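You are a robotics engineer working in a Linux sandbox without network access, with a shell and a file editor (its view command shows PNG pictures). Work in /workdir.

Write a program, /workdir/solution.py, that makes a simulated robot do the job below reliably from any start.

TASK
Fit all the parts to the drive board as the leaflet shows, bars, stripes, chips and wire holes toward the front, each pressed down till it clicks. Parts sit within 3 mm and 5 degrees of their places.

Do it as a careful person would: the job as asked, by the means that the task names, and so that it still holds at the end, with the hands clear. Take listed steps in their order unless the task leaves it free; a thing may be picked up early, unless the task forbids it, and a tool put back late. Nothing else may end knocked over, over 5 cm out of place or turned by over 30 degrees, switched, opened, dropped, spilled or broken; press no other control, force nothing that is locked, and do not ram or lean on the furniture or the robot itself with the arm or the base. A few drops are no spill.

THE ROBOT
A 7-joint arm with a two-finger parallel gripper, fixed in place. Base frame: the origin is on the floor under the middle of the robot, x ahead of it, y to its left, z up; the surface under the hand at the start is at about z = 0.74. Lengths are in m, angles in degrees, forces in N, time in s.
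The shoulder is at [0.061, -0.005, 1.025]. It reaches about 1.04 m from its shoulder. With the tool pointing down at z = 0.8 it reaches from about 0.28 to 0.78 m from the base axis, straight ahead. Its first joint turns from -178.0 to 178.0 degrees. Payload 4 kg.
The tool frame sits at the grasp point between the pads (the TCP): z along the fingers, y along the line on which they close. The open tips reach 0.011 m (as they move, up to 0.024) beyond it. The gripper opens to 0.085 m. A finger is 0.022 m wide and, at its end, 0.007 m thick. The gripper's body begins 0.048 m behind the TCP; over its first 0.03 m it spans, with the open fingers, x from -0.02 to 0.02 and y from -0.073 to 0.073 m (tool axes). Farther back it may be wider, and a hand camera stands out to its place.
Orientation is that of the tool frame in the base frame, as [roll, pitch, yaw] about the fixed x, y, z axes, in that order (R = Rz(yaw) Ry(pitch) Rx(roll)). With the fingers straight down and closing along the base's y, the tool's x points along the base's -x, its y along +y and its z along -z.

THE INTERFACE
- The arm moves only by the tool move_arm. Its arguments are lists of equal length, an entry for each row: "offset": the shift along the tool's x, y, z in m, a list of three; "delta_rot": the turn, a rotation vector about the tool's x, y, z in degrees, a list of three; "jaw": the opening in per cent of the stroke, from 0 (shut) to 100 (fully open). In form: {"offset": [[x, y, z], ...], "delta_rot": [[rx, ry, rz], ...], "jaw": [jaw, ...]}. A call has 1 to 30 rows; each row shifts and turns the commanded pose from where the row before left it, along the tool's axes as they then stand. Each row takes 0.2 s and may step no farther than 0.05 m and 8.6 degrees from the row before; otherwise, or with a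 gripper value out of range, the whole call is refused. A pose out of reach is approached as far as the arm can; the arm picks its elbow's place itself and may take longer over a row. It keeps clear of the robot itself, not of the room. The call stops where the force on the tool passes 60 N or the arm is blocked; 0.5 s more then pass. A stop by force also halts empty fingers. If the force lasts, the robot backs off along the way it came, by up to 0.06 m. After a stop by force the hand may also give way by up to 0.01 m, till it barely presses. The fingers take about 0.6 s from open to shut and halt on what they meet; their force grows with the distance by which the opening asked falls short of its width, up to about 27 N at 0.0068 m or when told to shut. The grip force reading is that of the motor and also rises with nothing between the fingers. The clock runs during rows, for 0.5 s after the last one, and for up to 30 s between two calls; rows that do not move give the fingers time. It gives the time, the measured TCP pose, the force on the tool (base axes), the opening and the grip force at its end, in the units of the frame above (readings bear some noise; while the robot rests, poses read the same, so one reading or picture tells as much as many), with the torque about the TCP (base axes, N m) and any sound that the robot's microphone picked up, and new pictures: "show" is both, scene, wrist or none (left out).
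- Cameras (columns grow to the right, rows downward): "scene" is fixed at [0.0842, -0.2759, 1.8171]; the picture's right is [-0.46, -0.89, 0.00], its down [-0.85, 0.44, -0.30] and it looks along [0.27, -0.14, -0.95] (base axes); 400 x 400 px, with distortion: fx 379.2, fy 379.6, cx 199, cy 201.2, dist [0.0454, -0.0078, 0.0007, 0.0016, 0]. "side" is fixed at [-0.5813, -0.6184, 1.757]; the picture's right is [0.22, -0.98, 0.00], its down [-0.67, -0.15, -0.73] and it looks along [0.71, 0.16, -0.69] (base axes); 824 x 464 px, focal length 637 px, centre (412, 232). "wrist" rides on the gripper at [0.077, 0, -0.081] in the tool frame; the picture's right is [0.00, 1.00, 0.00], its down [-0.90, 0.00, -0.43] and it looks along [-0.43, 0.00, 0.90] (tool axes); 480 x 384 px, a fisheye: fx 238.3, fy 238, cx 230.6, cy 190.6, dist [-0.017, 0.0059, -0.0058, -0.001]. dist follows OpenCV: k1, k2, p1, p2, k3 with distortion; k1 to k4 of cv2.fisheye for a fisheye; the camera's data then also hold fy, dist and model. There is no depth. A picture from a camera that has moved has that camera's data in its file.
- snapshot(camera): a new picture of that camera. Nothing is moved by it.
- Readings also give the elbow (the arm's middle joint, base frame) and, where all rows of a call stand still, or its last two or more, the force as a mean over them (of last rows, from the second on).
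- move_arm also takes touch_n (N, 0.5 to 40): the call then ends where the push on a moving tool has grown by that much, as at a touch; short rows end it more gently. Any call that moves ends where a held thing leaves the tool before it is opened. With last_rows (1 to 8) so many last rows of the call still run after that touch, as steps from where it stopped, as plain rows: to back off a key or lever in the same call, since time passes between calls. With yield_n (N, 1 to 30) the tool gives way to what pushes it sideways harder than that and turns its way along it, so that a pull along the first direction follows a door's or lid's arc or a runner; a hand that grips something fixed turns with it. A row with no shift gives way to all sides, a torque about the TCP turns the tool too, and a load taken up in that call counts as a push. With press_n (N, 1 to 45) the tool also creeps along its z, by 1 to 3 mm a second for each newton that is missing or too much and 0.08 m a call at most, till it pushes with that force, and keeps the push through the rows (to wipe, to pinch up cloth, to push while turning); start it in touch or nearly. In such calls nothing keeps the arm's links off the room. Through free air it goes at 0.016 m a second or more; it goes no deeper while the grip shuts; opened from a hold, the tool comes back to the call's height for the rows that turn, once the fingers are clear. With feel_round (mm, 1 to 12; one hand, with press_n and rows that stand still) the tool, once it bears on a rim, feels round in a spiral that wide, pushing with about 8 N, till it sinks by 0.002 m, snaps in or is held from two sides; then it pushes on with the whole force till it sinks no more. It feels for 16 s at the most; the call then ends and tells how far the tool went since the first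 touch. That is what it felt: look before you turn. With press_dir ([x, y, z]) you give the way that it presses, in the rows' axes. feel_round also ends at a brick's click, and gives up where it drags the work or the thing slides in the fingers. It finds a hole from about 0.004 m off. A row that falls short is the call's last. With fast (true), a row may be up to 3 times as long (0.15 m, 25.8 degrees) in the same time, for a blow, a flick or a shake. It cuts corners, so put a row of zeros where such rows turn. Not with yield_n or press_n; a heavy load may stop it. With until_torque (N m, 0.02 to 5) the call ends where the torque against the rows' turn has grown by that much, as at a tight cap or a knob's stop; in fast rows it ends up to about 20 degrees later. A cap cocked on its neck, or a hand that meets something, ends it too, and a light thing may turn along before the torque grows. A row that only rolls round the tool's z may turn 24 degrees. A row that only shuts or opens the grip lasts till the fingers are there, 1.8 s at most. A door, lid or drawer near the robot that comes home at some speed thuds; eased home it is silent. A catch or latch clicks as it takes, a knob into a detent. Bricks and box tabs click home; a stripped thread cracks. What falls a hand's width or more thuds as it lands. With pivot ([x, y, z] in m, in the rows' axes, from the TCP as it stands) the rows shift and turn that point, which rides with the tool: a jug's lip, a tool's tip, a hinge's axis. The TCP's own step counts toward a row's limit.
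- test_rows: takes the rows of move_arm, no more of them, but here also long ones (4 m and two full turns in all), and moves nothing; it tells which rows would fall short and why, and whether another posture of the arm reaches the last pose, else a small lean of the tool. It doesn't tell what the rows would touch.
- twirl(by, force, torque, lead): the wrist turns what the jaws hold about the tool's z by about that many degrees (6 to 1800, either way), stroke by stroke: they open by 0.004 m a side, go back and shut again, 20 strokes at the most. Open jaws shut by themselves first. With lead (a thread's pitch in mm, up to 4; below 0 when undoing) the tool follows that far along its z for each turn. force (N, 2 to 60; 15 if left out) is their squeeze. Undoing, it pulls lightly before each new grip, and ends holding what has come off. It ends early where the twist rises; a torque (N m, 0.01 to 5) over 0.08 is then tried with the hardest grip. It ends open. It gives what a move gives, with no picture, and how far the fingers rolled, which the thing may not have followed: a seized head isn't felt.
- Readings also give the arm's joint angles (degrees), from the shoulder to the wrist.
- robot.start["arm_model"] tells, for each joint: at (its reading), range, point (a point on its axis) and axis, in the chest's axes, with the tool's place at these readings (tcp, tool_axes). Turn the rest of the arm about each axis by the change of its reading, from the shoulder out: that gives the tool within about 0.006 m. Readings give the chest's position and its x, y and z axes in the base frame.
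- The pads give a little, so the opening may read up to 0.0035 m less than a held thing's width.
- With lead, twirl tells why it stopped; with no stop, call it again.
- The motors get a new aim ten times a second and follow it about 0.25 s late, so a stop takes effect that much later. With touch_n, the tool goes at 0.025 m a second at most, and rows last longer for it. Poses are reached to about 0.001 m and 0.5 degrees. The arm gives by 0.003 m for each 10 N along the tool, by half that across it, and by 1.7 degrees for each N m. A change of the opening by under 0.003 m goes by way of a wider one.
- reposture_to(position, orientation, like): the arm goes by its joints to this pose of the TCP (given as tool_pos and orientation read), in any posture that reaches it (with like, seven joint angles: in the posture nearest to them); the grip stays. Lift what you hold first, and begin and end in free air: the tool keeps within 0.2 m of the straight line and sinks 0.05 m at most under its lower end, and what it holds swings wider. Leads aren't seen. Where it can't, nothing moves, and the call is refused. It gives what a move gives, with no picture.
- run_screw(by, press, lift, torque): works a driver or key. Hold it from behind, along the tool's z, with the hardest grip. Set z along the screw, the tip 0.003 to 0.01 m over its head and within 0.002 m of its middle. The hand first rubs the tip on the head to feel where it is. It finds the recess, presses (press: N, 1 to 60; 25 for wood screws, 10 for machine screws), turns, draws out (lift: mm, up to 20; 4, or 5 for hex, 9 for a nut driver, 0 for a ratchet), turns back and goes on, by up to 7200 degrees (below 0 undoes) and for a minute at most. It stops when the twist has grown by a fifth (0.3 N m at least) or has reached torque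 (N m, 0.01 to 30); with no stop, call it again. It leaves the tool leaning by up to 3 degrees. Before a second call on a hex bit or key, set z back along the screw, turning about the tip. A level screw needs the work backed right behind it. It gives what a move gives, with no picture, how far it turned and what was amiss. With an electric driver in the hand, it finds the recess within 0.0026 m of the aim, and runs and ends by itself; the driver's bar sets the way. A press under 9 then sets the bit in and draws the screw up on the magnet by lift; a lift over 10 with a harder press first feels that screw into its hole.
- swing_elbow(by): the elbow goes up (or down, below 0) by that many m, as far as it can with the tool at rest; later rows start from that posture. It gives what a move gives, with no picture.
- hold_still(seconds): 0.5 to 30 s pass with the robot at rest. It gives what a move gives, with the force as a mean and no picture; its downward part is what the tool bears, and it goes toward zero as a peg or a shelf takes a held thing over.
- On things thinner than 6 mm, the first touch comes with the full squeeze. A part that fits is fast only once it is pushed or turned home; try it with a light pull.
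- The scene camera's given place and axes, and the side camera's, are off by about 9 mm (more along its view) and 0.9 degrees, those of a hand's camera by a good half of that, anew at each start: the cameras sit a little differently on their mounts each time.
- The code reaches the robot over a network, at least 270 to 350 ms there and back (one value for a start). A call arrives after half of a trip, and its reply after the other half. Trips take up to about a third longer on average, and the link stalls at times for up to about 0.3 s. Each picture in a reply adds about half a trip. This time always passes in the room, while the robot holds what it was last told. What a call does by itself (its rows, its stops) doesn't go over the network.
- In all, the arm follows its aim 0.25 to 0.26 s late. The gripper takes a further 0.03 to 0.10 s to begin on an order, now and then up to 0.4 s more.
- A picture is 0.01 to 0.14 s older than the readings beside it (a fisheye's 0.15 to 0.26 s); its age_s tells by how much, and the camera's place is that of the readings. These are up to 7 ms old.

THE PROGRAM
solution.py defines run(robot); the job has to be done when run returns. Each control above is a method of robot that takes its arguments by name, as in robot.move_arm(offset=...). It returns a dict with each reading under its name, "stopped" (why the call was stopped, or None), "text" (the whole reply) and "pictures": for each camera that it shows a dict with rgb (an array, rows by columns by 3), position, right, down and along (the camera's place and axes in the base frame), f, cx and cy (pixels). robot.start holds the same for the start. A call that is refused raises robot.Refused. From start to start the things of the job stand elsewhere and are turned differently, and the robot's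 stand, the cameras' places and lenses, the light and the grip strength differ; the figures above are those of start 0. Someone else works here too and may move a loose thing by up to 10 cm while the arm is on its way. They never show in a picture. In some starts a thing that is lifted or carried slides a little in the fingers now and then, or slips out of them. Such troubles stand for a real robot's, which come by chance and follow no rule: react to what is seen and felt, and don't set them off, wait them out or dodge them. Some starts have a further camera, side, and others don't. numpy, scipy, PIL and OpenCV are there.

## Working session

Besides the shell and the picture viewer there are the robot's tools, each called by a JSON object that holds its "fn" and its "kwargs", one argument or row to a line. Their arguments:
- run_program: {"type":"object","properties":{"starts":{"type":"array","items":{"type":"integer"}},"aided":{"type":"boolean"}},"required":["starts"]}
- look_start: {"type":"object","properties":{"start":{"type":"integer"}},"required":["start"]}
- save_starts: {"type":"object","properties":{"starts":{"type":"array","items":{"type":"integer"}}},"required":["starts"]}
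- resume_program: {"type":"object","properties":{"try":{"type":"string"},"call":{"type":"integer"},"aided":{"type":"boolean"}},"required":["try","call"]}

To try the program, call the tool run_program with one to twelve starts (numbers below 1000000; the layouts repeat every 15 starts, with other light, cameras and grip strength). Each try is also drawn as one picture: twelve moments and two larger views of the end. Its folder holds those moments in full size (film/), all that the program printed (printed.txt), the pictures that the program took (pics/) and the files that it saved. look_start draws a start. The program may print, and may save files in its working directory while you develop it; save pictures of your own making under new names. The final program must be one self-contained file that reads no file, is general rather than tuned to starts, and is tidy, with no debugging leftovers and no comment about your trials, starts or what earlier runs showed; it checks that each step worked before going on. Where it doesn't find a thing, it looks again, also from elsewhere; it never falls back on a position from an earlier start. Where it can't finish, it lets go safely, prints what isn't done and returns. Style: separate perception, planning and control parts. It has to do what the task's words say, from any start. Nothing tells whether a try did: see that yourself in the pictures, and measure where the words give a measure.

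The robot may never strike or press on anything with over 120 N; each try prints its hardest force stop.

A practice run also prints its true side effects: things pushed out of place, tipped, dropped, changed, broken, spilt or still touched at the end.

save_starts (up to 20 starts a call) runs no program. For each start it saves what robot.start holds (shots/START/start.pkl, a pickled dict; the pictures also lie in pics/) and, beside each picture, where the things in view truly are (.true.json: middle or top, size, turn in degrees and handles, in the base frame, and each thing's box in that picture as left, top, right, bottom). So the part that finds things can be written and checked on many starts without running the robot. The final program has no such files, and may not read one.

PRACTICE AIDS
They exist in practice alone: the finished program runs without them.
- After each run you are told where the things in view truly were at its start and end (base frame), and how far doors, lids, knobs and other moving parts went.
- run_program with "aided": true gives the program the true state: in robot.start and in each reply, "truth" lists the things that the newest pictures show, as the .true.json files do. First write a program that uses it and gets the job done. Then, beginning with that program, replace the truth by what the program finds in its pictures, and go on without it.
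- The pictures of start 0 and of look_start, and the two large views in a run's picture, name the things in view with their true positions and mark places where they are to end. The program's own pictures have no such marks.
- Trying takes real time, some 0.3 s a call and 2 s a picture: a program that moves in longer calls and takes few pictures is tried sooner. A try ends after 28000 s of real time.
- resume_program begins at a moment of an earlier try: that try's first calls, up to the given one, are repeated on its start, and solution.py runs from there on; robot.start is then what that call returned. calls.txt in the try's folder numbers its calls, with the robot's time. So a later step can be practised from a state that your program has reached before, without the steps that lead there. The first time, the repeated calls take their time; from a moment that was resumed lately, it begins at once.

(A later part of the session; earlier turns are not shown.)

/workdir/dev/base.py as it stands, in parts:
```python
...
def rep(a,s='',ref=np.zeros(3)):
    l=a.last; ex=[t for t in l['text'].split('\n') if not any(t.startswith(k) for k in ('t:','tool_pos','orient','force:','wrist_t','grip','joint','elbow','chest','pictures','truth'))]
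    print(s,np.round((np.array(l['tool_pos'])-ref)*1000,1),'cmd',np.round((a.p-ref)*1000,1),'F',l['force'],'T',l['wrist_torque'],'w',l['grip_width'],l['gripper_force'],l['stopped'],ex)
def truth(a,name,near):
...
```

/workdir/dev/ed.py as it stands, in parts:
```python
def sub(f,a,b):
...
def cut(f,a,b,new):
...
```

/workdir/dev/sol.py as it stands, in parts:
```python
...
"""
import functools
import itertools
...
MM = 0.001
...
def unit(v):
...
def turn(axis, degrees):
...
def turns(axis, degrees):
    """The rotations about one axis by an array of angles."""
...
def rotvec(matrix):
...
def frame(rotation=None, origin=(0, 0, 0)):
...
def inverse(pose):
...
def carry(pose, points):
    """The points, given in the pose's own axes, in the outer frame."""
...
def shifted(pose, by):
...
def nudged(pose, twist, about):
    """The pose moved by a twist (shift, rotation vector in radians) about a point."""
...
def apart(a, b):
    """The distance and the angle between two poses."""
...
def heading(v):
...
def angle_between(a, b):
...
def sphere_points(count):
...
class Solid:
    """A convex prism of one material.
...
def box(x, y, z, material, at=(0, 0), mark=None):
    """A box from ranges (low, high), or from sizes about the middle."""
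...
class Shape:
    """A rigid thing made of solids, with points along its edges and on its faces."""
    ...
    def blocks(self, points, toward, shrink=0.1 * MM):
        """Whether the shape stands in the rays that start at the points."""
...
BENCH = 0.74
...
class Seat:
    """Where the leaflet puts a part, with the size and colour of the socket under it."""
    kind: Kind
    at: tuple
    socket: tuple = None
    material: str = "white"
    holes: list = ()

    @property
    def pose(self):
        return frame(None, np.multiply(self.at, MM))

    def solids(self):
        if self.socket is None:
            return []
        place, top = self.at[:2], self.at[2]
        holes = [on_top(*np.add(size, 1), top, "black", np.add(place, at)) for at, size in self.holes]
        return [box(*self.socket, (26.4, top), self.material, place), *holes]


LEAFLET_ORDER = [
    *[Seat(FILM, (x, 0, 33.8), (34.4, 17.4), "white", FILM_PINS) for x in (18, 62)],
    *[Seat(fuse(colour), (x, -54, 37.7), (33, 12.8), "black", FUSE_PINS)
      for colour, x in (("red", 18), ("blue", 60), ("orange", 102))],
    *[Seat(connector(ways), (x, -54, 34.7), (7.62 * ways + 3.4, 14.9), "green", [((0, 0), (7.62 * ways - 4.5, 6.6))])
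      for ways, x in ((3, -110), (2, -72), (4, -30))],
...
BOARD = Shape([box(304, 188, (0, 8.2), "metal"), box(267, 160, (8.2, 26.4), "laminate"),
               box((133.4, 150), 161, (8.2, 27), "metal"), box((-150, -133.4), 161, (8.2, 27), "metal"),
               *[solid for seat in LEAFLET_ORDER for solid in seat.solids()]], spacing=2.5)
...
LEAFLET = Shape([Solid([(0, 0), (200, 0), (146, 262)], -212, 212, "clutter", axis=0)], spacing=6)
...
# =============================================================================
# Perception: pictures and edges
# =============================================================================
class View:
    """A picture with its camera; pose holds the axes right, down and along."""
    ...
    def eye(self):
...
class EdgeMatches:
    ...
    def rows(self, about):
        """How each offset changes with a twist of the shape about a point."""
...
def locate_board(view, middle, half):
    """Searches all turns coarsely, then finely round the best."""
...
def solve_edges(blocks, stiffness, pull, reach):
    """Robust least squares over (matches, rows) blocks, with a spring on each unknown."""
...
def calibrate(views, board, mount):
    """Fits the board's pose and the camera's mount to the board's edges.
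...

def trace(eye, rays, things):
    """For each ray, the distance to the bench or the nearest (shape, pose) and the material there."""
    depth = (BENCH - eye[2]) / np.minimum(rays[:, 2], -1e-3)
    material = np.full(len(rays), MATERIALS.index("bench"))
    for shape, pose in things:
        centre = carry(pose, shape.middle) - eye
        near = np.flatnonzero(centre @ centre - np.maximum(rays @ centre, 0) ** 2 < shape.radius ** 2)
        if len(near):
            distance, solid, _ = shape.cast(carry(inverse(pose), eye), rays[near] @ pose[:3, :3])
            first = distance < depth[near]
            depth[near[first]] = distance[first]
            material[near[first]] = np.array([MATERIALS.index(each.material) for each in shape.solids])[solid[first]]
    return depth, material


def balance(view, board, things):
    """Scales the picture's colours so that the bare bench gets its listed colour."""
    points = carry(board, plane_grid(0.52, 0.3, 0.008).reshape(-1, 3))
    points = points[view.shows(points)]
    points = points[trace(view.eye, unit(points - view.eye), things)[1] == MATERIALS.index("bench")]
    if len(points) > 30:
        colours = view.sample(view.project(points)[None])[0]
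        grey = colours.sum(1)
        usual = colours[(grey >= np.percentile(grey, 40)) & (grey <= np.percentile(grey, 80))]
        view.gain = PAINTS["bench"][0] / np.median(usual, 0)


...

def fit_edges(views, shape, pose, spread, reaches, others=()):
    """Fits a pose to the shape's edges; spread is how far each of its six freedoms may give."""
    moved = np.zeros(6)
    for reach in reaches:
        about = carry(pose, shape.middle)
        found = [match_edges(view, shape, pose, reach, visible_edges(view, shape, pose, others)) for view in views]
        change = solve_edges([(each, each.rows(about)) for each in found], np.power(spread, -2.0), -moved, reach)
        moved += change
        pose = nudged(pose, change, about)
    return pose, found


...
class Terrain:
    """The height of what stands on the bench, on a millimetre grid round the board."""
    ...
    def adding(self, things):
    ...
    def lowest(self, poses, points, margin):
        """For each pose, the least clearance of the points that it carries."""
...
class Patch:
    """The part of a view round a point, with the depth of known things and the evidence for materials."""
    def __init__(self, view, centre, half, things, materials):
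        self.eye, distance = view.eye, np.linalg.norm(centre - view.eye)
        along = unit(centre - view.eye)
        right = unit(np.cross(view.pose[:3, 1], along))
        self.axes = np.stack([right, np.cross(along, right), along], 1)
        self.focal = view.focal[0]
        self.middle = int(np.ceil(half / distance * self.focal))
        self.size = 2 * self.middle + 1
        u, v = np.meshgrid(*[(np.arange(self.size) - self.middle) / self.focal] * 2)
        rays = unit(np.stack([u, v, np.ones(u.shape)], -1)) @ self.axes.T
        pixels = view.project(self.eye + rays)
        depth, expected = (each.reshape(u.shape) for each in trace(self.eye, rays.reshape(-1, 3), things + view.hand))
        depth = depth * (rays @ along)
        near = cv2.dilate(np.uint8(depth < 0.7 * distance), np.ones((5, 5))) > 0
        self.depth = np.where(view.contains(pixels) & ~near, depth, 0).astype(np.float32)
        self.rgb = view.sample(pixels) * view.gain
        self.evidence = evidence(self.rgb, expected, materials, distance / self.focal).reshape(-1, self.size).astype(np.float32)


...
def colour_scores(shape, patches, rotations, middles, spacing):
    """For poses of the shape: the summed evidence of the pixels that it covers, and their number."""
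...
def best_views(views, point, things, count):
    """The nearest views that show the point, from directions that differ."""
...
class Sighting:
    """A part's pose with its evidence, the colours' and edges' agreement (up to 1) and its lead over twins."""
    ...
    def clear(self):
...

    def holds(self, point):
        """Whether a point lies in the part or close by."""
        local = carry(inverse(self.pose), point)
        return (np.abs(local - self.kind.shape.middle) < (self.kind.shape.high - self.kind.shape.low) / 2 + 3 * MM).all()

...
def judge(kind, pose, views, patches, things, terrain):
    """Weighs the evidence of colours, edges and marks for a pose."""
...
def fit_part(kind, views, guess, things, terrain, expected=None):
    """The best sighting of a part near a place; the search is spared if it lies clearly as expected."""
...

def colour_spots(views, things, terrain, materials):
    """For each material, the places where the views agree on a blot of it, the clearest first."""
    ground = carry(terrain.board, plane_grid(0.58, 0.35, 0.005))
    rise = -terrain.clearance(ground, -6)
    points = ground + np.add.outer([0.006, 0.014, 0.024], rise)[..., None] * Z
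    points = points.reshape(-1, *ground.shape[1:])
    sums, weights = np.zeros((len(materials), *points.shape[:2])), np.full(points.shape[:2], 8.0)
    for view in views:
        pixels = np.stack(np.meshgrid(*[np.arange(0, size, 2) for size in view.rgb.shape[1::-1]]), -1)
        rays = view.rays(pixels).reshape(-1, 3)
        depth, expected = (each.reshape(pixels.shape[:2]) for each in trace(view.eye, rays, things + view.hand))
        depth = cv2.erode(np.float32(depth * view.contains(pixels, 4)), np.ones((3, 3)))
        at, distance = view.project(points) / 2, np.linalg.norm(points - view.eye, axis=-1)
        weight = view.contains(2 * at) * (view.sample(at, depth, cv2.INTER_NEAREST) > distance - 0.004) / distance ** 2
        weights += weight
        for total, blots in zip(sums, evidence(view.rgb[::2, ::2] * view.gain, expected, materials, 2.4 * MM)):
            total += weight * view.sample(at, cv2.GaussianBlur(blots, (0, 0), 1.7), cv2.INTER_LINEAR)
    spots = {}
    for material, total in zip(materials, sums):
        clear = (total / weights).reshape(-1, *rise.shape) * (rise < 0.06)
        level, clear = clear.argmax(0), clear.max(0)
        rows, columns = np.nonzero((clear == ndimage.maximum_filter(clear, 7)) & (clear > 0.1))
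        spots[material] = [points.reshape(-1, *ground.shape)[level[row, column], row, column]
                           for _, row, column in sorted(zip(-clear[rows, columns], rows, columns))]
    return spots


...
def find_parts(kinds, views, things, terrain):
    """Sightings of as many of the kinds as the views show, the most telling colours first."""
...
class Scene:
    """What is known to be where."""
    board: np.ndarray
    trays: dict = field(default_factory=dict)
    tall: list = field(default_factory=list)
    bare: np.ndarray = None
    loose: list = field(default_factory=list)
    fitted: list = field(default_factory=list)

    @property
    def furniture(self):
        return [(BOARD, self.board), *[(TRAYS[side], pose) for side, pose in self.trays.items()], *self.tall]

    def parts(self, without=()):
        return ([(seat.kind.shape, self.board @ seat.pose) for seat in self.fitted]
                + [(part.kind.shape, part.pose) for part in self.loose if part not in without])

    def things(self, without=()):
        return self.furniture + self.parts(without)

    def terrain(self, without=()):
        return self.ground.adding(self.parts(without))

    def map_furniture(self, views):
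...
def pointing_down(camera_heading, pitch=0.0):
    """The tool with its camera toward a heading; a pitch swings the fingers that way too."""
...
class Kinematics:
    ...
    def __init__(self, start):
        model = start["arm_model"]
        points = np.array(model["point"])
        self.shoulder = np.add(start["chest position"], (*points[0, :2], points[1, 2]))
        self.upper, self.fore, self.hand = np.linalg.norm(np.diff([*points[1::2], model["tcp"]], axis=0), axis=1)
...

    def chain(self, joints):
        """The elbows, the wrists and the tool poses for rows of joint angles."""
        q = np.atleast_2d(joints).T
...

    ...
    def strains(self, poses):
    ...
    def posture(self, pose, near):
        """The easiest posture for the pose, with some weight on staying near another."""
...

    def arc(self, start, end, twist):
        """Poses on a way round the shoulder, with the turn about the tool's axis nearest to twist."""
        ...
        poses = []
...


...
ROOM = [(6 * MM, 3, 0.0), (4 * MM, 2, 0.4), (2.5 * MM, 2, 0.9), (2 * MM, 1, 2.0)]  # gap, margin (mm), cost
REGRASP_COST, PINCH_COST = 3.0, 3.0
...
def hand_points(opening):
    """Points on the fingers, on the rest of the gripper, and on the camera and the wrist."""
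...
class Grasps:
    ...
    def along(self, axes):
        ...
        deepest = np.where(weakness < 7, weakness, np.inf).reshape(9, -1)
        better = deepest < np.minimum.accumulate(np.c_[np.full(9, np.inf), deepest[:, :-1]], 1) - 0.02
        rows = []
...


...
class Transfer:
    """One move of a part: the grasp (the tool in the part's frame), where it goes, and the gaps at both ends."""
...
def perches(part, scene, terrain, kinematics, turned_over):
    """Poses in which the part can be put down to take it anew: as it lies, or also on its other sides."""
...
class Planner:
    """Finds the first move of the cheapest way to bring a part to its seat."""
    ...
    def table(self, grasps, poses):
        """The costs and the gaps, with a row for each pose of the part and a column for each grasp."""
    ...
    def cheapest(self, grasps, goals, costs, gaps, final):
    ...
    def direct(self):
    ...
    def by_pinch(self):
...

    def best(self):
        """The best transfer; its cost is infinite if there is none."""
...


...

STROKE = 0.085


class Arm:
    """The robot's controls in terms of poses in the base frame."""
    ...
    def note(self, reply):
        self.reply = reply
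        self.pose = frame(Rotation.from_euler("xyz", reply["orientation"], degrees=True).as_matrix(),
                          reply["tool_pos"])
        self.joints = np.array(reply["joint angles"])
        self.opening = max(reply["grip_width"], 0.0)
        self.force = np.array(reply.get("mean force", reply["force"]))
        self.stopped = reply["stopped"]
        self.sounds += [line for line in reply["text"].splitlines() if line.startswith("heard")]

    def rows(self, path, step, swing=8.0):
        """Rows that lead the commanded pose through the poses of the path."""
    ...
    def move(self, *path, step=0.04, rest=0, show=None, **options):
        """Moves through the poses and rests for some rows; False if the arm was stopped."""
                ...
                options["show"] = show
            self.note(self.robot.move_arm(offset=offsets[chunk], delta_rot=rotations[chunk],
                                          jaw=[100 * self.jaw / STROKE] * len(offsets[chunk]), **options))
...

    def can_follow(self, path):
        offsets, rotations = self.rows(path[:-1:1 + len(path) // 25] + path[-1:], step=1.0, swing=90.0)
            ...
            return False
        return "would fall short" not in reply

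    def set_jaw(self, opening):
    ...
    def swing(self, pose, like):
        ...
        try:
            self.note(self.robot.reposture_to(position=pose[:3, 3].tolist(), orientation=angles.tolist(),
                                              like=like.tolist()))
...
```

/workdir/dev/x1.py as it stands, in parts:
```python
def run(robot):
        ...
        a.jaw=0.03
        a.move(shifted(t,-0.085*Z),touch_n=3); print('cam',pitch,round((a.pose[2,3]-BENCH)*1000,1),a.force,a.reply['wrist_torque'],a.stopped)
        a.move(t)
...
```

```bash
cd /workdir/dev && python - <<'E'
from ed import *
sub('70_grasps.py',', 1) - 0.02',', 1) - 0.05')
cut('60_kinematics.py','    def arc(self',None,'''    def arc(self, start, end, twist, inward=0.0):
        """Close poses on a way round the shoulder, bent inward, with the roll of the tool nearest to twist."""
        axis = np.cross(start[:3, 2], end[:3, 2])
        tilt = angle_between(start[:3, 2], end[:3, 2])
        roll = rotvec((turn(axis, tilt) @ start[:3, :3]).T @ end[:3, :3])[2]
        roll += 360 * round((twist - roll) / 360)
        ends = [pose[:3, 3] - self.shoulder for pose in (start, end)]
        polar = [(np.hypot(*place[:2]), heading(place), place[2]) for place in ends]
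        count = 2 * int(max((apart(start, end)[0] + 2 * inward) / 0.034, np.hypot(roll, tilt) / 7.8)) + 2
        poses = []
        for share in np.linspace(0, 1, count + 1):
            radius, around, height = np.add(polar[0], share * np.subtract(polar[1], polar[0]))
            poses.append(frame(turn(axis, share * tilt) @ start[:3, :3] @ turn(Z, share * roll),
                               self.shoulder + turn(Z, around) @ (radius - inward * np.sin(np.pi * share), 0, height)))
        return np.array(poses)

    def aloft(self, pose):
        """The pose moved to where the arm has room to swing."""
        wrist = pose[:3, 3] - self.hand * pose[:3, 2] - self.shoulder
        radius = np.hypot(*wrist[:2])
        place = pose[:3, 3] + wrist * (1, 1, 0) * (np.clip(radius, 0.33, 0.42) / radius - 1)
        return frame(pose[:3, :3], (*place[:2], BENCH + 0.27))
''')
sub('45_furniture.py','def fit_edges(views, shape, pose, spread, reaches, others=()):\n    """Fits a pose to the shape\'s edges; spread is how far each of its six freedoms may give."""\n    moved = np.zeros(6)',
 'def fit_edges(views, shape, pose, spread, reaches, others=(), axes=np.eye(3)):\n    """Fits a pose to the shape\'s edges; spread is how far it may shift along and turn about each of the axes."""\n    moved, twists = np.zeros(6), np.kron(np.eye(2), axes)')
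sub('45_furniture.py','''solve_edges([(each, each.rows(about)) for each in found], np.power(spread, -2.0), -moved, reach)
        moved += change
        pose = nudged(pose, change, about)''','''solve_edges([(each, each.rows(about) @ twists) for each in found], np.power(spread, -2.0), -moved, reach)
        moved += change
        pose = nudged(pose, twists @ change, about)''')
sub('50_parts.py','''def colour_spots(''','''def agreement(kind, pose, view, things):
    """How well one view shows the part at about this pose."""
    patches = [Patch(view, carry(pose, kind.shape.middle), kind.shape.radius + 0.005, things, kind.shape.materials)]
    pose = fit_edges([view], kind.shape, pose, (0.001,) * 3 + (0.03,) * 3, (3, 2), things)[0]
    return judge(kind, pose, [view], patches, things, None)


def locate_held(view, kind, expected, things):
    """The sighting of a part between the fingers, which may have slid or turned on the pads."""
    shape, axes = kind.shape, view.tool[:3, :3]
    middle = carry(expected, shape.middle)
    patches = [Patch(view, middle, shape.radius + 0.02, things, shape.materials)]
    along, deep, angles = (each.ravel() for each in np.meshgrid(*[np.arange(-15, 15.1, 1.5) * MM] * 2, range(-42, 43, 6)))
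    rotations = turns(axes[:, 1], angles) @ expected[:3, :3]
    middles = middle + np.outer(along, axes[:, 0]) + np.outer(deep, axes[:, 2])
    scores, counts = colour_scores(shape, patches, rotations, middles, shape.radius / 9)
    best = np.argmax(scores - counts.mean() * (np.hypot(along, deep) / 0.05 + np.abs(angles) / 200))
    slid = frame(rotations[best], middles[best] - rotations[best] @ shape.middle)
    kept, moved = (
        judge(kind, fit_edges([view], shape, pose, (give, 0.5 * MM, give, 0.01, swing, 0.01), reaches, things, axes)[0],
              [view], patches, things, None)
        for pose, give, swing, reaches in ((expected, 0.4 * MM, 0.02, (3, 2, 1.5)), (slid, 3 * MM, 0.1, (4, 3, 2, 1.5))))
    trace('held', *[(int(s.score), round(s.colour, 2), round(s.edges, 2), offset(s.pose, expected, axes, shape.middle)) for s in (kept, moved)])  # DEV
    return moved if moved.score > kept.score + 0.12 * abs(kept.score) else kept


def colour_spots(''')
E
sed -i 's/^def trace(eye, rays, things)/def first_hits(eye, rays, things)/; s/ trace(view.eye/ first_hits(view.eye/; s/\[trace(view.eye/[first_hits(view.eye/; s/in trace(self.eye/in first_hits(self.eye/' src/*.py; grep -n "trace(" src/*.py
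cat > src/75_routes.py <<'E'


# =============================================================================
# Planning: routes and viewpoints
# =============================================================================

HEADROOM = 0.018


def raised(path, terrain, points):
    """The path lifted, without dips, till the points that ride with the tool pass well over the terrain."""
    heights = ndimage.maximum_filter1d(path[:, 2, 3] + np.maximum(HEADROOM - terrain.lowest(path, points, 20), 0), 5)
    path = path.copy()
    path[:, 2, 3] = np.minimum(np.maximum.accumulate(heights), np.maximum.accumulate(heights[::-1])[::-1])
    return path[::2]


def routes(kinematics, start, joints, goal, terrain, points):
    """Paths that rise, cross over and come down to the goal, the easiest first."""
    twist = kinematics.twist(joints, kinematics.posture(goal, joints))
    paths = [raised(kinematics.arc(start, goal, twist, inward), terrain, points) for inward in (0, 0.08, 0.18)]
    paths.sort(key=lambda path: 0.005 * len(path) + path[:, 2, 3].max() + 0.3 * np.isinf(kinematics.strains(path)).mean())
    return [[path[0], *path, path[-1], goal] for path in paths]


def viewpoints(kinematics, camera, point, distance, scene, terrain, tool, earlier):
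    """Tool poses from which the hand camera looks at a point, the best first.

    Sights that differ from those of the earlier views are preferred.
    """
    outward = heading(point - kinematics.shoulder)
    rotations = [pointing_down(outward + side, pitch) for side in range(-150, 151, 30) for pitch in range(-20, 61, 10)]
    poses = np.array([frame(rotation, point - rotation @ (camera[:3, 3] + distance * farther * camera[:3, 2]))
                      for farther in (1, 1.25, 1.6, 2) for rotation in rotations])
    eyes = (poses @ camera)[:, :3, 3]
    sights = unit(eyes - point)
    costs = 0.5 * kinematics.strains(poses) + 2.5 * np.log(np.linalg.norm(eyes - point, axis=1) / distance)
    costs += [apart(pose, tool)[1] / 150 for pose in poses] + 1.5 * np.abs(sights[:, 2] - (0.8 if earlier else 0.93))
    costs[terrain.lowest(poses, np.vstack(hand_points(STROKE)), 20) < HEADROOM] = np.inf
    for view in earlier:
        costs += 3 * np.maximum(0.9 - np.linalg.norm(sights - unit(view.eye - point), axis=1), 0)
    cloud = point + 0.012 * sphere_points(8) * (1, 1, 0.3)
    hidden = [shape.blocks(carry(inverse(pose), cloud), sights[:, None] @ pose[:3, :3]) for shape, pose in scene]
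    costs += 4 * np.any(hidden, 0).mean(1)
    return [poses[index] for index in np.argsort(costs)[:6] if np.isfinite(costs[index])]
E
python - <<'E'
from ed import *
sub('80_arm.py','STROKE = 0.085\n\n\n','')
sub('20_catalogue.py','WRIST = ','STROKE = 0.085\nWRIST = ')
sub('75_routes.py','point, distance, scene, terrain','point, distance, things, terrain')
sub('75_routes.py','for shape, pose in scene]','for shape, pose in things]')
E
cat > src/85_job.py <<'E'


# =============================================================================
# Control: the job
# =============================================================================

CLOSE, WIDE = 0.14, 0.27
SURVEYS = [[(0.4, -0.17), (0.2, -0.19), (0, -0.19), (-0.2, -0.19), (-0.4, -0.17),
            (-0.38, 0.08), (-0.19, 0.09), (0, 0.09), (0.19, 0.09), (0.38, 0.08)],
           [(0.48, 0.17), (0.28, 0.2), (0.1, 0.02), (-0.1, 0.02), (-0.28, 0.2), (-0.48, 0.13),
            (-0.48, -0.08), (-0.29, -0.05), (-0.3, -0.27), (0, -0.27), (0.3, -0.27), (0.29, -0.05), (0.48, -0.08)]]


class Setback(Exception):
    """A step did not work out; the job looks again and goes on from what it then sees."""


@dataclass
class Load:
    """The part in the hand, with its pose in the tool's frame and its width between the pads."""
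    part: Sighting
    grip: np.ndarray
    width: float


class Job:
    def __init__(self, robot):
        self.robot, self.arm = robot, Arm(robot)
        self.kinematics = self.arm.kinematics
        self.camera = inverse(self.arm.pose) @ View(robot.start["pictures"]["wrist"]).given
        self.mount, self.gain = np.eye(4), np.ones(3)
        self.scene = self.load = None
        self.failed_grasps = []

    # Moving and looking

    def follow(self, goal):
        """Goes to the goal over everything known; False if the arm can't do so from its posture."""
        points = np.vstack(hand_points(round(self.arm.opening, 3)))
        if self.load:
            points = np.vstack([points, carry(self.load.grip, self.load.part.kind.shape.corners)])
        for path in routes(self.kinematics, self.arm.aim, self.arm.joints, goal, self.scene.terrain(), points):
            if self.arm.can_follow(path):
                arrived = self.arm.move(*path[:-1]) and self.arm.move(goal, step=0.02, rest=1)
                self.check_load()
                if not arrived:
                    raise Setback(f"the arm was stopped on its way ({self.arm.stopped})")
                return True
        return False

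    def travel(self, goal):
        if not self.follow(goal):
            trace('reposture', self.arm.joints, self.arm.tested[:200])  # DEV
            aloft = self.kinematics.aloft(goal)
            like = self.kinematics.posture(aloft, self.kinematics.posture(goal, self.arm.joints))
            if not (self.follow(self.kinematics.aloft(self.arm.aim)) and self.arm.swing(aloft, like) and self.follow(goal)):
                raise Setback("the arm finds no way to its goal")
        miss = goal[:3, 3] - self.arm.pose[:3, 3]
        if np.linalg.norm(miss) > 2.5 * MM:
            trace('miss', miss / MM, self.arm.joints)  # DEV
            self.arm.move(goal, rest=3)

    def check_load(self):
        if self.load and (self.arm.opening < 0.5 * self.load.width or self.arm.lost_load):
            load, self.load = self.load, None
            load.part.pose = self.arm.pose @ load.grip
            self.search(load.part)
            raise Setback(f"the {load.part.kind.name} slipped out of the fingers")

    def look(self):
        view = self.arm.look()
        view.pose, view.gain = view.given @ self.mount, self.gain
        balance(view, self.scene.board, self.scene.things())
        keep(view)  # DEV
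        return view

    def look_at(self, point, distance, earlier=(), part=None):
        """A picture of a point from a new side, or None if the camera can't get there."""
        things = self.scene.things(without=[part])
        if self.arm.jaw < STROKE:
            self.arm.set_jaw(STROKE)
        for pose in viewpoints(self.kinematics, self.camera, point, distance, things, self.scene.terrain(),
                               self.arm.aim, earlier)[:3]:
            try:
                self.travel(pose)
            except Setback:
                continue
            return self.look()

    def sweep(self, places, distance):
        views = [self.look_at(carry(self.scene.board, (x, y, 0.02)), distance) for x, y in places]
        return [view for view in views if view]

    # Finding things

    def find_board(self):
        """Finds the board from afar, then measures it and the hand camera's mount from near by."""
        board, _ = locate_board(View(self.robot.start["pictures"]["scene"]), (0.45, 0), 0.6)
        self.scene = Scene(board)
        views = []
        for half in (0.08, 0.25):
            views.append(self.look_at(self.scene.board[:3, 3] + 0.03 * Z, 0.3, views))
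            self.scene = Scene(locate_board(views[-1], self.scene.board[:3, 3], half)[0])
            for side, x in ((135, 0.07), (45, -0.07), (-45, 0.07), (-135, -0.07)):
                point = carry(self.scene.board, (x, 0, 0.03))
                rotations = [pointing_down(heading(point - self.kinematics.shoulder) + side, pitch) for pitch in (10, 0, 20, -10)]
                poses = [frame(each, point - each @ (self.camera[:3, 3] + 0.19 * self.camera[:3, 2])) for each in rotations]
                for pose, strain in zip(poses, self.kinematics.strains(poses)):
                    if strain < 2:
                        self.travel(pose)
                        views.append(self.look())
                        break
            board, mount, share = calibrate(views, self.scene.board, np.eye(4))
            trace('board', board[:3, 3] / MM, heading(board[:3, 0]), mount[:3, 3] / MM, rotvec(mount[:3, :3]), share)  # DEV
            if share > 0.6:
                self.scene, self.mount, self.camera = Scene(board), mount, self.camera @ mount
                return views
        raise Setback("the board is not to be found")

    def survey(self):
        views = self.find_board() + self.sweep(SURVEYS[0], WIDE)
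        self.scene.map_furniture(views)
        self.gain = np.median([view.gain for view in views], 0)
        self.update_parts(views)

    def update_parts(self, views):
        """Forgets the parts that the views show to be gone, and adds those that were missing."""
        scene = self.scene
        for part in list(scene.loose):
            things = scene.things(without=[part])
            near = best_views(views, part.middle, things, 2)
            if near and not any(agreement(part.kind, part.pose, view, things).credible for view in near):
                scene.loose.remove(part)
        missing = [seat.kind for seat in LEAFLET_ORDER if seat not in scene.fitted]
        for part in scene.loose:
            missing.remove(part.kind)
        if missing:
            scene.loose += find_parts(missing, views, scene.things(), scene.terrain())
        trace('parts', len(scene.loose), 'of', 19 - len(scene.fitted), 'sought', [k.name for k in missing][:4])  # DEV

    def search(self, part):
        """Looks round the place where a part has gone missing."""
        if part in self.scene.loose:
            self.scene.loose.remove(part)
        point, views = (*part.middle[:2], BENCH + 0.02), []
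        for _ in range(3):
            views += filter(None, [self.look_at(np.array(point), 0.23, views)])
        self.update_parts(views)

    def candidates(self, kind):
        """The loose parts of a kind; the bench is searched if none is known."""
        for places in (*SURVEYS, None):
            found = [part for part in self.scene.loose if part.kind is kind]
            if found or places is None:
                return found
            self.update_parts(self.sweep(places, WIDE if places is SURVEYS[0] else 0.22))

    def refit(self, part, views):
        """Updates a part from close views, the newest last; raises a setback if it has gone."""
        things, terrain = self.scene.things(without=[part]), self.scene.terrain(without=[part])
        if len(views) > 1 and not agreement(part.kind, part.pose, views[-1], things).credible:
            del views[:-1]
        sighting = fit_part(part.kind, views[-4:], part.middle, things, terrain, part.pose)
        trace('see', part.kind.name, len(views), describe(sighting, part, self.scene))  # DEV
        if not (sighting and sighting.credible):
            self.search(part)
            raise Setback(f"the {part.kind.name} is not where it was")
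        part.__dict__.update(sighting.__dict__)

    def inspect(self, part):
        """Close views of a part, till its pose is beyond doubt."""
        views = []
        for _ in range(5):
            views += filter(None, [self.look_at(part.middle, CLOSE, views, part)])
            self.refit(part, views)
            if len(views) > 1 and part.certain:
                break
        return views

    # Handling parts

    def pick(self, transfer, views):
        arm, part = self.arm, transfer.part
        planned = part.pose
        arm.set_jaw(transfer.width + 2 * transfer.pick_gap)
        self.failed_grasps.append(part.pose @ transfer.grasp)
        self.travel(part.pose @ transfer.grasp @ frame(None, -0.045 * Z))
        views.append(self.look())
        self.refit(part, views)
        change = min((apart(planned @ transfer.grasp, pose @ transfer.grasp) for pose in [part.pose]), key=lambda each: each[1])
        if len(views) < 2 or change[0] > 3 * MM or change[1] > 6:
            self.failed_grasps.pop()
            raise Setback(f"the {part.kind.name} lies otherwise than it seemed")
        tool = part.pose @ transfer.grasp
        arm.move(tool @ frame(None, -0.035 * Z), step=0.01)
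        arm.move(tool @ frame(None, -0.008 * Z), step=0.005, touch_n=3) and arm.move(tool, step=0.002, touch_n=3)
        short = np.linalg.norm(tool[:3, 3] - arm.pose[:3, 3])
        trace('grasp', arm.stopped, (arm.pose[:3, 3] - tool[:3, 3]) / MM, arm.force)  # DEV
        if arm.stopped:
            if short > 2.5 * MM:
                self.withdraw()
                raise Setback(f"a finger touched something on the way to the {part.kind.name}")
            arm.move(shifted(arm.aim, 0.8 * MM * Z))
        arm.set_jaw(0)
        trace('closed', round(arm.opening / MM, 1), transfer.width / MM, arm.force, arm.reply['gripper_force'])  # DEV
        if arm.opening < 0.5 * transfer.width or (not transfer.rough and abs(arm.opening - transfer.width) > 3.6 * MM):
            arm.set_jaw(max(arm.opening, transfer.width) + 2 * transfer.pick_gap)
            self.withdraw()
            raise Setback(f"the fingers missed the {part.kind.name}")
        grip = inverse(transfer.grasp)
        grip[::2, 3] = (inverse(arm.pose) @ part.pose)[::2, 3]
        self.scene.loose.remove(part)
        self.load = Load(part, grip, arm.opening if transfer.rough else transfer.width)
        arm.move(shifted(arm.aim, 0.016 * Z), step=0.008)
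        self.check_load()

    def withdraw(self):
        self.arm.move(self.arm.aim @ frame(None, -0.03 * Z), step=0.01)

    def look_at_load(self):
        """Measures the part's place in the fingers anew."""
        load, view = self.load, self.look()
        sighting = locate_held(view, load.part.kind, view.tool @ load.grip, self.scene.things())
        if sighting.credible:
            load.grip = inverse(view.tool) @ sighting.pose
        return view, sighting.credible

    def relax(self):
        """Backs off till the tool barely presses."""
        for _ in range(3):
            self.arm.move(rest=2)
            if self.arm.force[2] < 2.0:
                break
            self.arm.move(shifted(self.arm.aim, Z * self.arm.force[2] * 0.35 * MM))

    def release(self, gap):
        self.arm.set_jaw(self.arm.opening + 2 * gap)
        self.load = None

    def put_down(self, transfer):
        arm, load = self.arm, self.load
        hover = shifted(transfer.goal, (load.part.kind.pin_length + 0.015) * Z)
        self.travel(hover @ inverse(load.grip))
        if not transfer.rough:
            self.look_at_load()
        tool = transfer.goal @ inverse(load.grip)
        arm.move(shifted(tool, 0.016 * Z), step=0.01)
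        arm.move(shifted(tool, 0.004 * Z), step=0.004, touch_n=2) and arm.move(shifted(tool, -0.004 * Z), step=0.0012, touch_n=2)
        trace('put', arm.stopped, (arm.pose[:3, 3] - tool[:3, 3]) / MM, arm.force)  # DEV
        self.relax()
        load.part.pose = arm.pose @ load.grip
        self.scene.loose.append(load.part)
        self.release(transfer.drop_gap)
        self.withdraw()
        self.failed_grasps.clear()

    def insert(self, transfer, seat):
        """Sets the held part into its socket and presses it till it clicks."""
        arm, load, kind = self.arm, self.load, seat.kind
        for attempt in range(3):
            self.travel(shifted(transfer.goal, (kind.pin_length + 0.014) * Z) @ inverse(load.grip))
            view, _ = self.look_at_load()
            things = [*self.scene.parts(), (kind.shape, view.tool @ load.grip)]
            board = fit_edges([view], BOARD, self.scene.board, (0.001, 0.001, 0.0003, 0.001, 0.001, 0.003), (3, 2, 1.5), things)[0]
            trace('board seen', offset(board, self.scene.board, np.eye(3), seat.pose[:3, 3]))  # DEV
            goal = board @ inverse(self.scene.board) @ transfer.goal
            tool = goal @ inverse(load.grip)
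            arm.move(shifted(tool, (kind.pin_length + 0.003) * Z), step=0.006, rest=1)
            arm.sounds.clear()
            arm.move(tool, step=0.0015, touch_n=4)
            trace('down', arm.stopped, (arm.pose[:3, 3] - tool[:3, 3]) / MM, arm.force, arm.sounds)  # DEV
            arm.press(18, feel_round=3)
            trace('pressed', arm.stopped, (arm.pose[:3, 3] - tool[:3, 3]) / MM, arm.force, arm.sounds, extra(arm.reply))  # DEV
            self.check_load()
            self.relax()
            trace('relaxed', (arm.pose[:3, 3] - tool[:3, 3]) / MM, arm.force)  # DEV
            if arm.sounds or arm.pose[2, 3] - tool[2, 3] < 0.4 * kind.pin_length:
                self.release(transfer.drop_gap)
                arm.move(shifted(arm.aim, 0.03 * Z), step=0.01)
                return
            arm.move(shifted(arm.aim, 0.012 * Z), step=0.006)
        raise Setback(f"the {kind.name} does not go into its socket")

    def put_aside(self):
        """Empties the hand on a free spot."""
        load = self.load
        load.part.pose = self.arm.pose @ load.grip
        self.put_down(way_down(self.scene, self.kinematics, load.part, load.grip, load.width))

    def fit(self, seat):
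        """Brings a part to its seat, with as many moves and new tries as that takes; False if it can't."""
        self.failed_grasps.clear()
        for _ in range(12):
            try:
                if self.load:
                    self.put_aside()
                parts = self.candidates(seat.kind)
                if not parts:
                    return False
                part = parts[0]
                if len(parts) > 1:
                    part = min(parts, key=lambda each: Planner(self.scene, self.kinematics, each, seat).direct().cost)
                views = self.inspect(part)
                transfer = Planner(self.scene, self.kinematics, part, seat, self.failed_grasps).best()
                if np.isinf(transfer.cost):
                    part = obstacle(self.scene, self.kinematics, part, seat)
                    if part is None:
                        return False
                    views = self.inspect(part)
                    transfer = Planner(self.scene, self.kinematics, part, seat).aside()
                trace('plan', describe_transfer(transfer))  # DEV
                self.pick(transfer, views)
                if not transfer.final:
                    self.put_down(transfer)
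                    continue
                self.insert(transfer, seat)
                self.scene.fitted.append(seat)
                return True
            except Setback as setback:
                print(f"Setback: {setback}.")
        return False
E
python - <<'E'
from ed import *
sub('70_grasps.py','''    def best(self):''','''    def aside(self):
        """The best transfer to the free spot, wherever the part is to go later."""
        self.onward = np.zeros((12, 1))
        goals = perches(self.part, self.scene, self.terrain, self.kinematics, turned_over=False)
        transfer = self.cheapest(self.grasps, goals, *self.table(self.grasps, goals), False)
        return transfer if transfer.cost < PINCH_COST + 4 else min(transfer, self.by_pinch(), key=lambda each: each.cost)

    def best(self):''')
open('src/70_grasps.py','a').write('''

def obstacle(scene, kinematics, part, seat):
    """The loose part that is best moved to get at this part or at its seat, or None."""
    places = np.array([part.middle, (scene.board @ seat.pose)[:3, 3]])
    others = {other: np.linalg.norm(places - other.middle, axis=1).min() for other in scene.loose if other is not part}
    movable = [other for other in sorted(others, key=others.get)[:4]
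               if others[other] < 0.13 and np.isfinite(Planner(scene, kinematics, other, seat).aside().cost)]
    for other in movable:
        without = dataclasses.replace(scene, loose=[each for each in scene.loose if each is not other])
        if np.isfinite(Planner(without, kinematics, part, seat).best().cost):
            return other
    return movable[0] if movable else None


def way_down(scene, kinematics, part, grip, width):
    """The transfer that puts a held part on the free spot with the least trouble."""
    terrain = scene.terrain()
    goals = np.array(perches(part, scene, terrain, kinematics, turned_over=True))
    tools = goals @ inverse(grip)
    lack = [np.maximum(MM - terrain.lowest(tools, points, 5), 0) for points in hand_points(round(width, 3))]
    costs = np.minimum(kinematics.strains(tools), 50) + sum(lack) / MM + 3 * (1 + tools[:, 2, 2])
    return Transfer(part, inverse(grip), width, True, goals[costs.argmin()], False, 0, ROOM[0][0], costs.min())
''')
sub('00_head.py','import functools','import dataclasses\nimport functools')
sub('55_scene.py','''    fitted: list = field(default_factory=list)
''','''    fitted: list = field(default_factory=list)
    ground: Terrain = None

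    def __post_init__(self):
        if self.ground is None:
            guesses = [(UNCHARTED, self.board)]
            self.ground = Terrain(self.board).adding(self.furniture + guesses)
''')
sub('20_catalogue.py','\n\nSTROKE = ','''UNCHARTED = Shape([box(1300, 840, (0, 60), "clutter"),
                   Solid([(150, 0), (420, 0), (420, 330), (320, 330)], -650, 650, "clutter", axis=0)])


STROKE = ''')
sub('50_parts.py','''    def holds(self, point):''','''    @property
    def certain(self):
        return self.clear and min(self.sure_of_top, self.sure_of_front) > 300

    def holds(self, point):''')
sub('80_arm.py','''        self.sounds += [''','''        self.lost_load = "left the" in (self.stopped or "")
        self.sounds += [''')
sub('80_arm.py','''        return "would fall short" not in reply''','''        self.tested = reply["text"]  # DEV
        return "would fall short" not in reply''')
sub('80_arm.py','''    def can_follow(self''','''    def press(self, newtons, **options):
        """Pushes straight down with a force."""
        self.move(rest=3, press_n=newtons, press_dir=(-self.aim[2, :3]).tolist(), **options)
        self.aim = self.pose

    def can_follow(self''')
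E
cat > devlib.py <<'E'


# ---- dev only ----
import pickle, time, os, re, json
np.set_printoptions(suppress=True, linewidth=200, precision=1)
KEPT = []
JOB = None
def trace(*a):
    t = JOB.arm.reply['t'] if JOB else 0
    with open('trace.txt', 'a') as f: print('%6.1f c%d v%d' % (t, CALLS[0], len(KEPT) - 1), *[round(x, 2) if isinstance(x, float) else x for x in a], file=f)
def keep(view):
    if JOB is None: return
    d = dict(view.__dict__); d['rgb'] = view.rgb.astype(np.uint8)
    d['scene'] = scene_state(JOB); KEPT.append(0)
    os.makedirs('views', exist_ok=True); pickle.dump(d, open('views/%03d.pkl' % (len(KEPT) - 1), 'wb'))
def scene_state(job):
    s = job.scene
    return dict(board=s.board, trays=s.trays, tall=[(None if sh is LEAFLET else sh.solids[0].corners, p) for sh, p in s.tall],
                loose=[(p.kind.name, p.pose) for p in s.loose], fitted=[LEAFLET_ORDER.index(x) for x in s.fitted],
                load=job.load and (job.load.part.kind.name, job.load.grip, job.load.width))
def offset(a, b, axes, about):
    return '%s%s' % ((carry(a, about) - carry(b, about)) @ axes / MM, rotvec(a[:3, :3] @ b[:3, :3].T) @ axes)
def describe(s, part, scene):
    if s is None: return None
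    return 'at %s tilt %.0f%s col %.2f edge %.2f top %.0f front %.0f moved %s' % (np.round(carry(inverse(scene.board), s.middle) / MM), angle_between(s.pose[:3, 2], Z),
        ' flat' * s.flat, s.colour, s.edges, s.sure_of_top, s.sure_of_front, offset(s.pose, part.pose, np.eye(3), s.kind.shape.middle))
def describe_transfer(t):
    lean = lambda T: angle_between(T[:3, 2], -Z) * (1 if T[2, 0] > 0 else -1)
    return '%s %s w%.0f lean %.0f>%.0f gaps %.1f %.1f cost %.1f %s' % (t.part.kind.name, 'rough' if t.rough else 'xyz'[np.abs(t.grasp[:3, 1]).argmax()], t.width / MM,
        lean(t.part.pose @ t.grasp), lean(t.goal @ t.grasp), t.pick_gap / MM, t.drop_gap / MM, t.cost, 'FINAL' * int(t.final))
USUAL = ('t', 'tool_pos', 'orientation', 'force', 'wrist_torque', 'grip_width', 'gripper_force', 'joint angles', 'elbow', 'chest position', 'chest axes', 'mean force')
def extra(reply): return [l for l in reply['text'].splitlines() if l.split(':')[0] not in USUAL]
CALLS = [0]
class Counted:
    def __init__(s, r): s.r = r; s.start = r.start; s.Refused = r.Refused
    def __getattr__(s, n):
        def call(**k):
            CALLS[0] += 1
            reply = getattr(s.r, n)(**k)
            with open('replies.txt', 'a') as f: print(CALLS[0], n, {a: (b if a not in ('offset', 'delta_rot', 'jaw') else len(b)) for a, b in k.items()}, reply['text'].replace('\n', ' | '), file=f)
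            return reply
        return call
_print = print
def print(*a, **k):
    if 'file' not in k: trace('>>', *a)
    _print(*a, **k)
def save_state(job, name):
    pickle.dump(dict(scene_state(job), bare=job.scene.bare, mount=job.mount, camera=job.camera, gain=job.gain, calls=CALLS[0], start={k: v for k, v in job.robot.start.items()},
                     aim=job.arm.aim, jaw=job.arm.jaw), open(name, 'wb'))
def make_scene(d):
    kinds = {s.kind.name: s.kind for s in LEAFLET_ORDER}
    tall = [(LEAFLET if c is None else Shape([Solid(c[:len(c) // 2, :2] / MM, 0, 330, 'clutter')]), p) for c, p in d['tall']]
    s = Scene(d['board'], d['trays'], tall, d.get('bare'), [Sighting(kinds[n], p, 0, 1, 1) for n, p in d['loose']], [LEAFLET_ORDER[i] for i in d['fitted']])
    s.ground = Terrain(s.board).adding(s.furniture)
    return s
E
cat > x4.py <<'E'

def run(robot):
    global JOB
    JOB = job = Job(Counted(robot))
    job.survey()
    for n, seat in enumerate(LEAFLET_ORDER[:NPARTS]):
        save_state(job, 'state%02d.pkl' % n)
        trace('=====', n, seat.kind.name, 'cpu %.0f' % time.process_time())
        if not job.fit(seat):
            print('not done', seat.kind.name); break
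    job.travel(job.kinematics.aloft(job.arm.aim))
    job.look_at(job.scene.board[:3, 3], 0.22)
NPARTS = 5
E
cat > build.sh <<'E'
#!/bin/sh
cd /workdir; cat dev/src/*.py dev/devlib.py > dev/sol.py.$$; mv dev/sol.py.$$ dev/sol.py
E
sh mk.sh dev/x4.py; python -m pyflakes ../solution.py 2>&1 | head; python -c "import d"
```

```text
src/50_parts.py:304:    trace('held', *[(int(s.score), round(s.colour, 2), round(s.edges, 2), offset(s.pose, expected, axes, shape.middle)) for s in (kept, moved)])  # DEV
python3.13: No module named pyflakes
```

{"fn": "run_program", "kwargs": {
  "starts": [12,7]
}}

```text
start 12: the program ran to its end; ended at 708 s after 372 calls; force stops 0; side effects: none; picture: runs/012_start12/film.png
truly, at the start (base frame, m): film capacitor middle [0.54, -0.359, 0.747], turned -3.0 degrees; film capacitor middle [0.454, 0.498, 0.747], turned 72.0 degrees; red fuse middle [0.443, -0.051, 0.744], turned 90.0 degrees; blue fuse middle [0.379, 0.376, 0.744], turned 82.0 degrees; orange fuse middle [0.397, 0.055, 0.744], turned -63.0 degrees; three-way connector middle [0.683, -0.005, 0.747], turned -82.0 degrees; two-way connector middle [0.689, 0.054, 0.752], turned -131.0 degrees; four-way connector middle [0.385, 0.289, 0.752], turned 143.0 degrees; cube relay middle [0.505, 0.499, 0.756], turned 95.0 degrees; cube relay middle [0.657, -0.348, 0.751], turned 125.0 degrees; cube relay middle [0.582, 0.512, 0.756], turned -116.0 degrees; red card middle [0.605, -0.144, 0.774], turned -90.0 degrees; purple card middle [0.573, 0.38, 0.774], turned -90.0 degrees; ring inductor middle [0.406, 0.121, 0.759], turned 125.0 degrees; power module middle [0.558, 0.273, 0.753], turned 180.0 degrees; round capacitor middle [0.694, 0.516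, 0.764], turned -22.0 degrees
truly, at the end (base frame, m): film capacitor middle [0.558, 0.073, 0.783], turned -90.0 degrees; film capacitor middle [0.558, 0.028, 0.783], turned 90.0 degrees; red fuse middle [0.504, 0.072, 0.784], turned -90.0 degrees; blue fuse middle [0.504, 0.03, 0.784], turned -90.0 degrees; orange fuse middle [0.504, -0.012, 0.784], turned -90.0 degrees; three-way connector middle [0.683, -0.005, 0.747], turned -82.0 degrees; two-way connector middle [0.689, 0.054, 0.752], turned -131.0 degrees; four-way connector middle [0.385, 0.289, 0.752], turned 143.0 degrees; cube relay middle [0.505, 0.499, 0.756], turned 95.0 degrees; cube relay middle [0.657, -0.348, 0.751], turned 125.0 degrees; cube relay middle [0.582, 0.512, 0.756], turned -116.0 degrees; red card middle [0.605, -0.144, 0.774], turned -90.0 degrees; purple card middle [0.573, 0.38, 0.774], turned -90.0 degrees; ring inductor middle [0.406, 0.121, 0.759], turned 125.0 degrees; power module middle [0.558, 0.273, 0.753], turned 180.0 degrees; round capacitor middle [0.694, 0.516, 0.764], turned -22.0 degrees
Setback: a finger touched something on the way to the red fuse.
Setback: the arm finds no way to its goal.

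start 7: the program ran to its end; ended at 694 s after 380 calls; force stops 0; side effects: none; picture: runs/012_start7/film.png
truly, at the start (base frame, m): film capacitor middle [0.556, -0.28, 0.747], turned 75.0 degrees; film capacitor middle [0.692, 0.269, 0.747], turned -110.0 degrees; red fuse middle [0.659, 0.027, 0.747], turned 90.0 degrees; blue fuse middle [0.361, 0.53, 0.744], turned 139.0 degrees; orange fuse middle [0.325, -0.141, 0.744], turned -133.0 degrees; three-way connector middle [0.395, 0.071, 0.752], turned -40.0 degrees; two-way connector middle [0.44, 0.181, 0.752], turned 89.0 degrees; four-way connector middle [0.592, 0.587, 0.752], turned 62.0 degrees; cube relay middle [0.444, 0.325, 0.751], turned 138.0 degrees; cube relay middle [0.443, -0.123, 0.756], turned -134.0 degrees; cube relay middle [0.735, 0.389, 0.756], turned 85.0 degrees; red card middle [0.599, -0.084, 0.774], turned -88.0 degrees; purple card middle [0.573, 0.43, 0.774], turned -90.0 degrees; ring inductor middle [0.523, 0.58, 0.759], turned -58.0 degrees; power module middle [0.444, 0.39, 0.753], turned -12.0 degrees; round capacitor middle [0.652, 0.551, 0.764], turned 51.0 degrees
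truly, at the end (base frame, m): film capacitor middle [0.558, 0.078, 0.783], turned 90.0 degrees; film capacitor middle [0.558, 0.123, 0.783], turned 90.0 degrees; red fuse middle [0.504, 0.122, 0.784], turned -90.0 degrees; blue fuse middle [0.504, 0.081, 0.784], turned -90.0 degrees; orange fuse middle [0.504, 0.038, 0.784], turned -90.0 degrees; three-way connector middle [0.395, 0.071, 0.752], turned -40.0 degrees; two-way connector middle [0.44, 0.181, 0.752], turned 89.0 degrees; four-way connector middle [0.592, 0.587, 0.752], turned 62.0 degrees; cube relay middle [0.375, 0.336, 0.751], turned 138.0 degrees; cube relay middle [0.443, -0.123, 0.756], turned -134.0 degrees; cube relay middle [0.735, 0.389, 0.756], turned 85.0 degrees; red card middle [0.599, -0.084, 0.774], turned -88.0 degrees; purple card middle [0.573, 0.43, 0.774], turned -90.0 degrees; ring inductor middle [0.523, 0.58, 0.759], turned -58.0 degrees; power module middle [0.444, 0.39, 0.753], turned -12.0 degrees; round capacitor middle [0.652, 0.551, 0.764], turned 51.0 degrees
```

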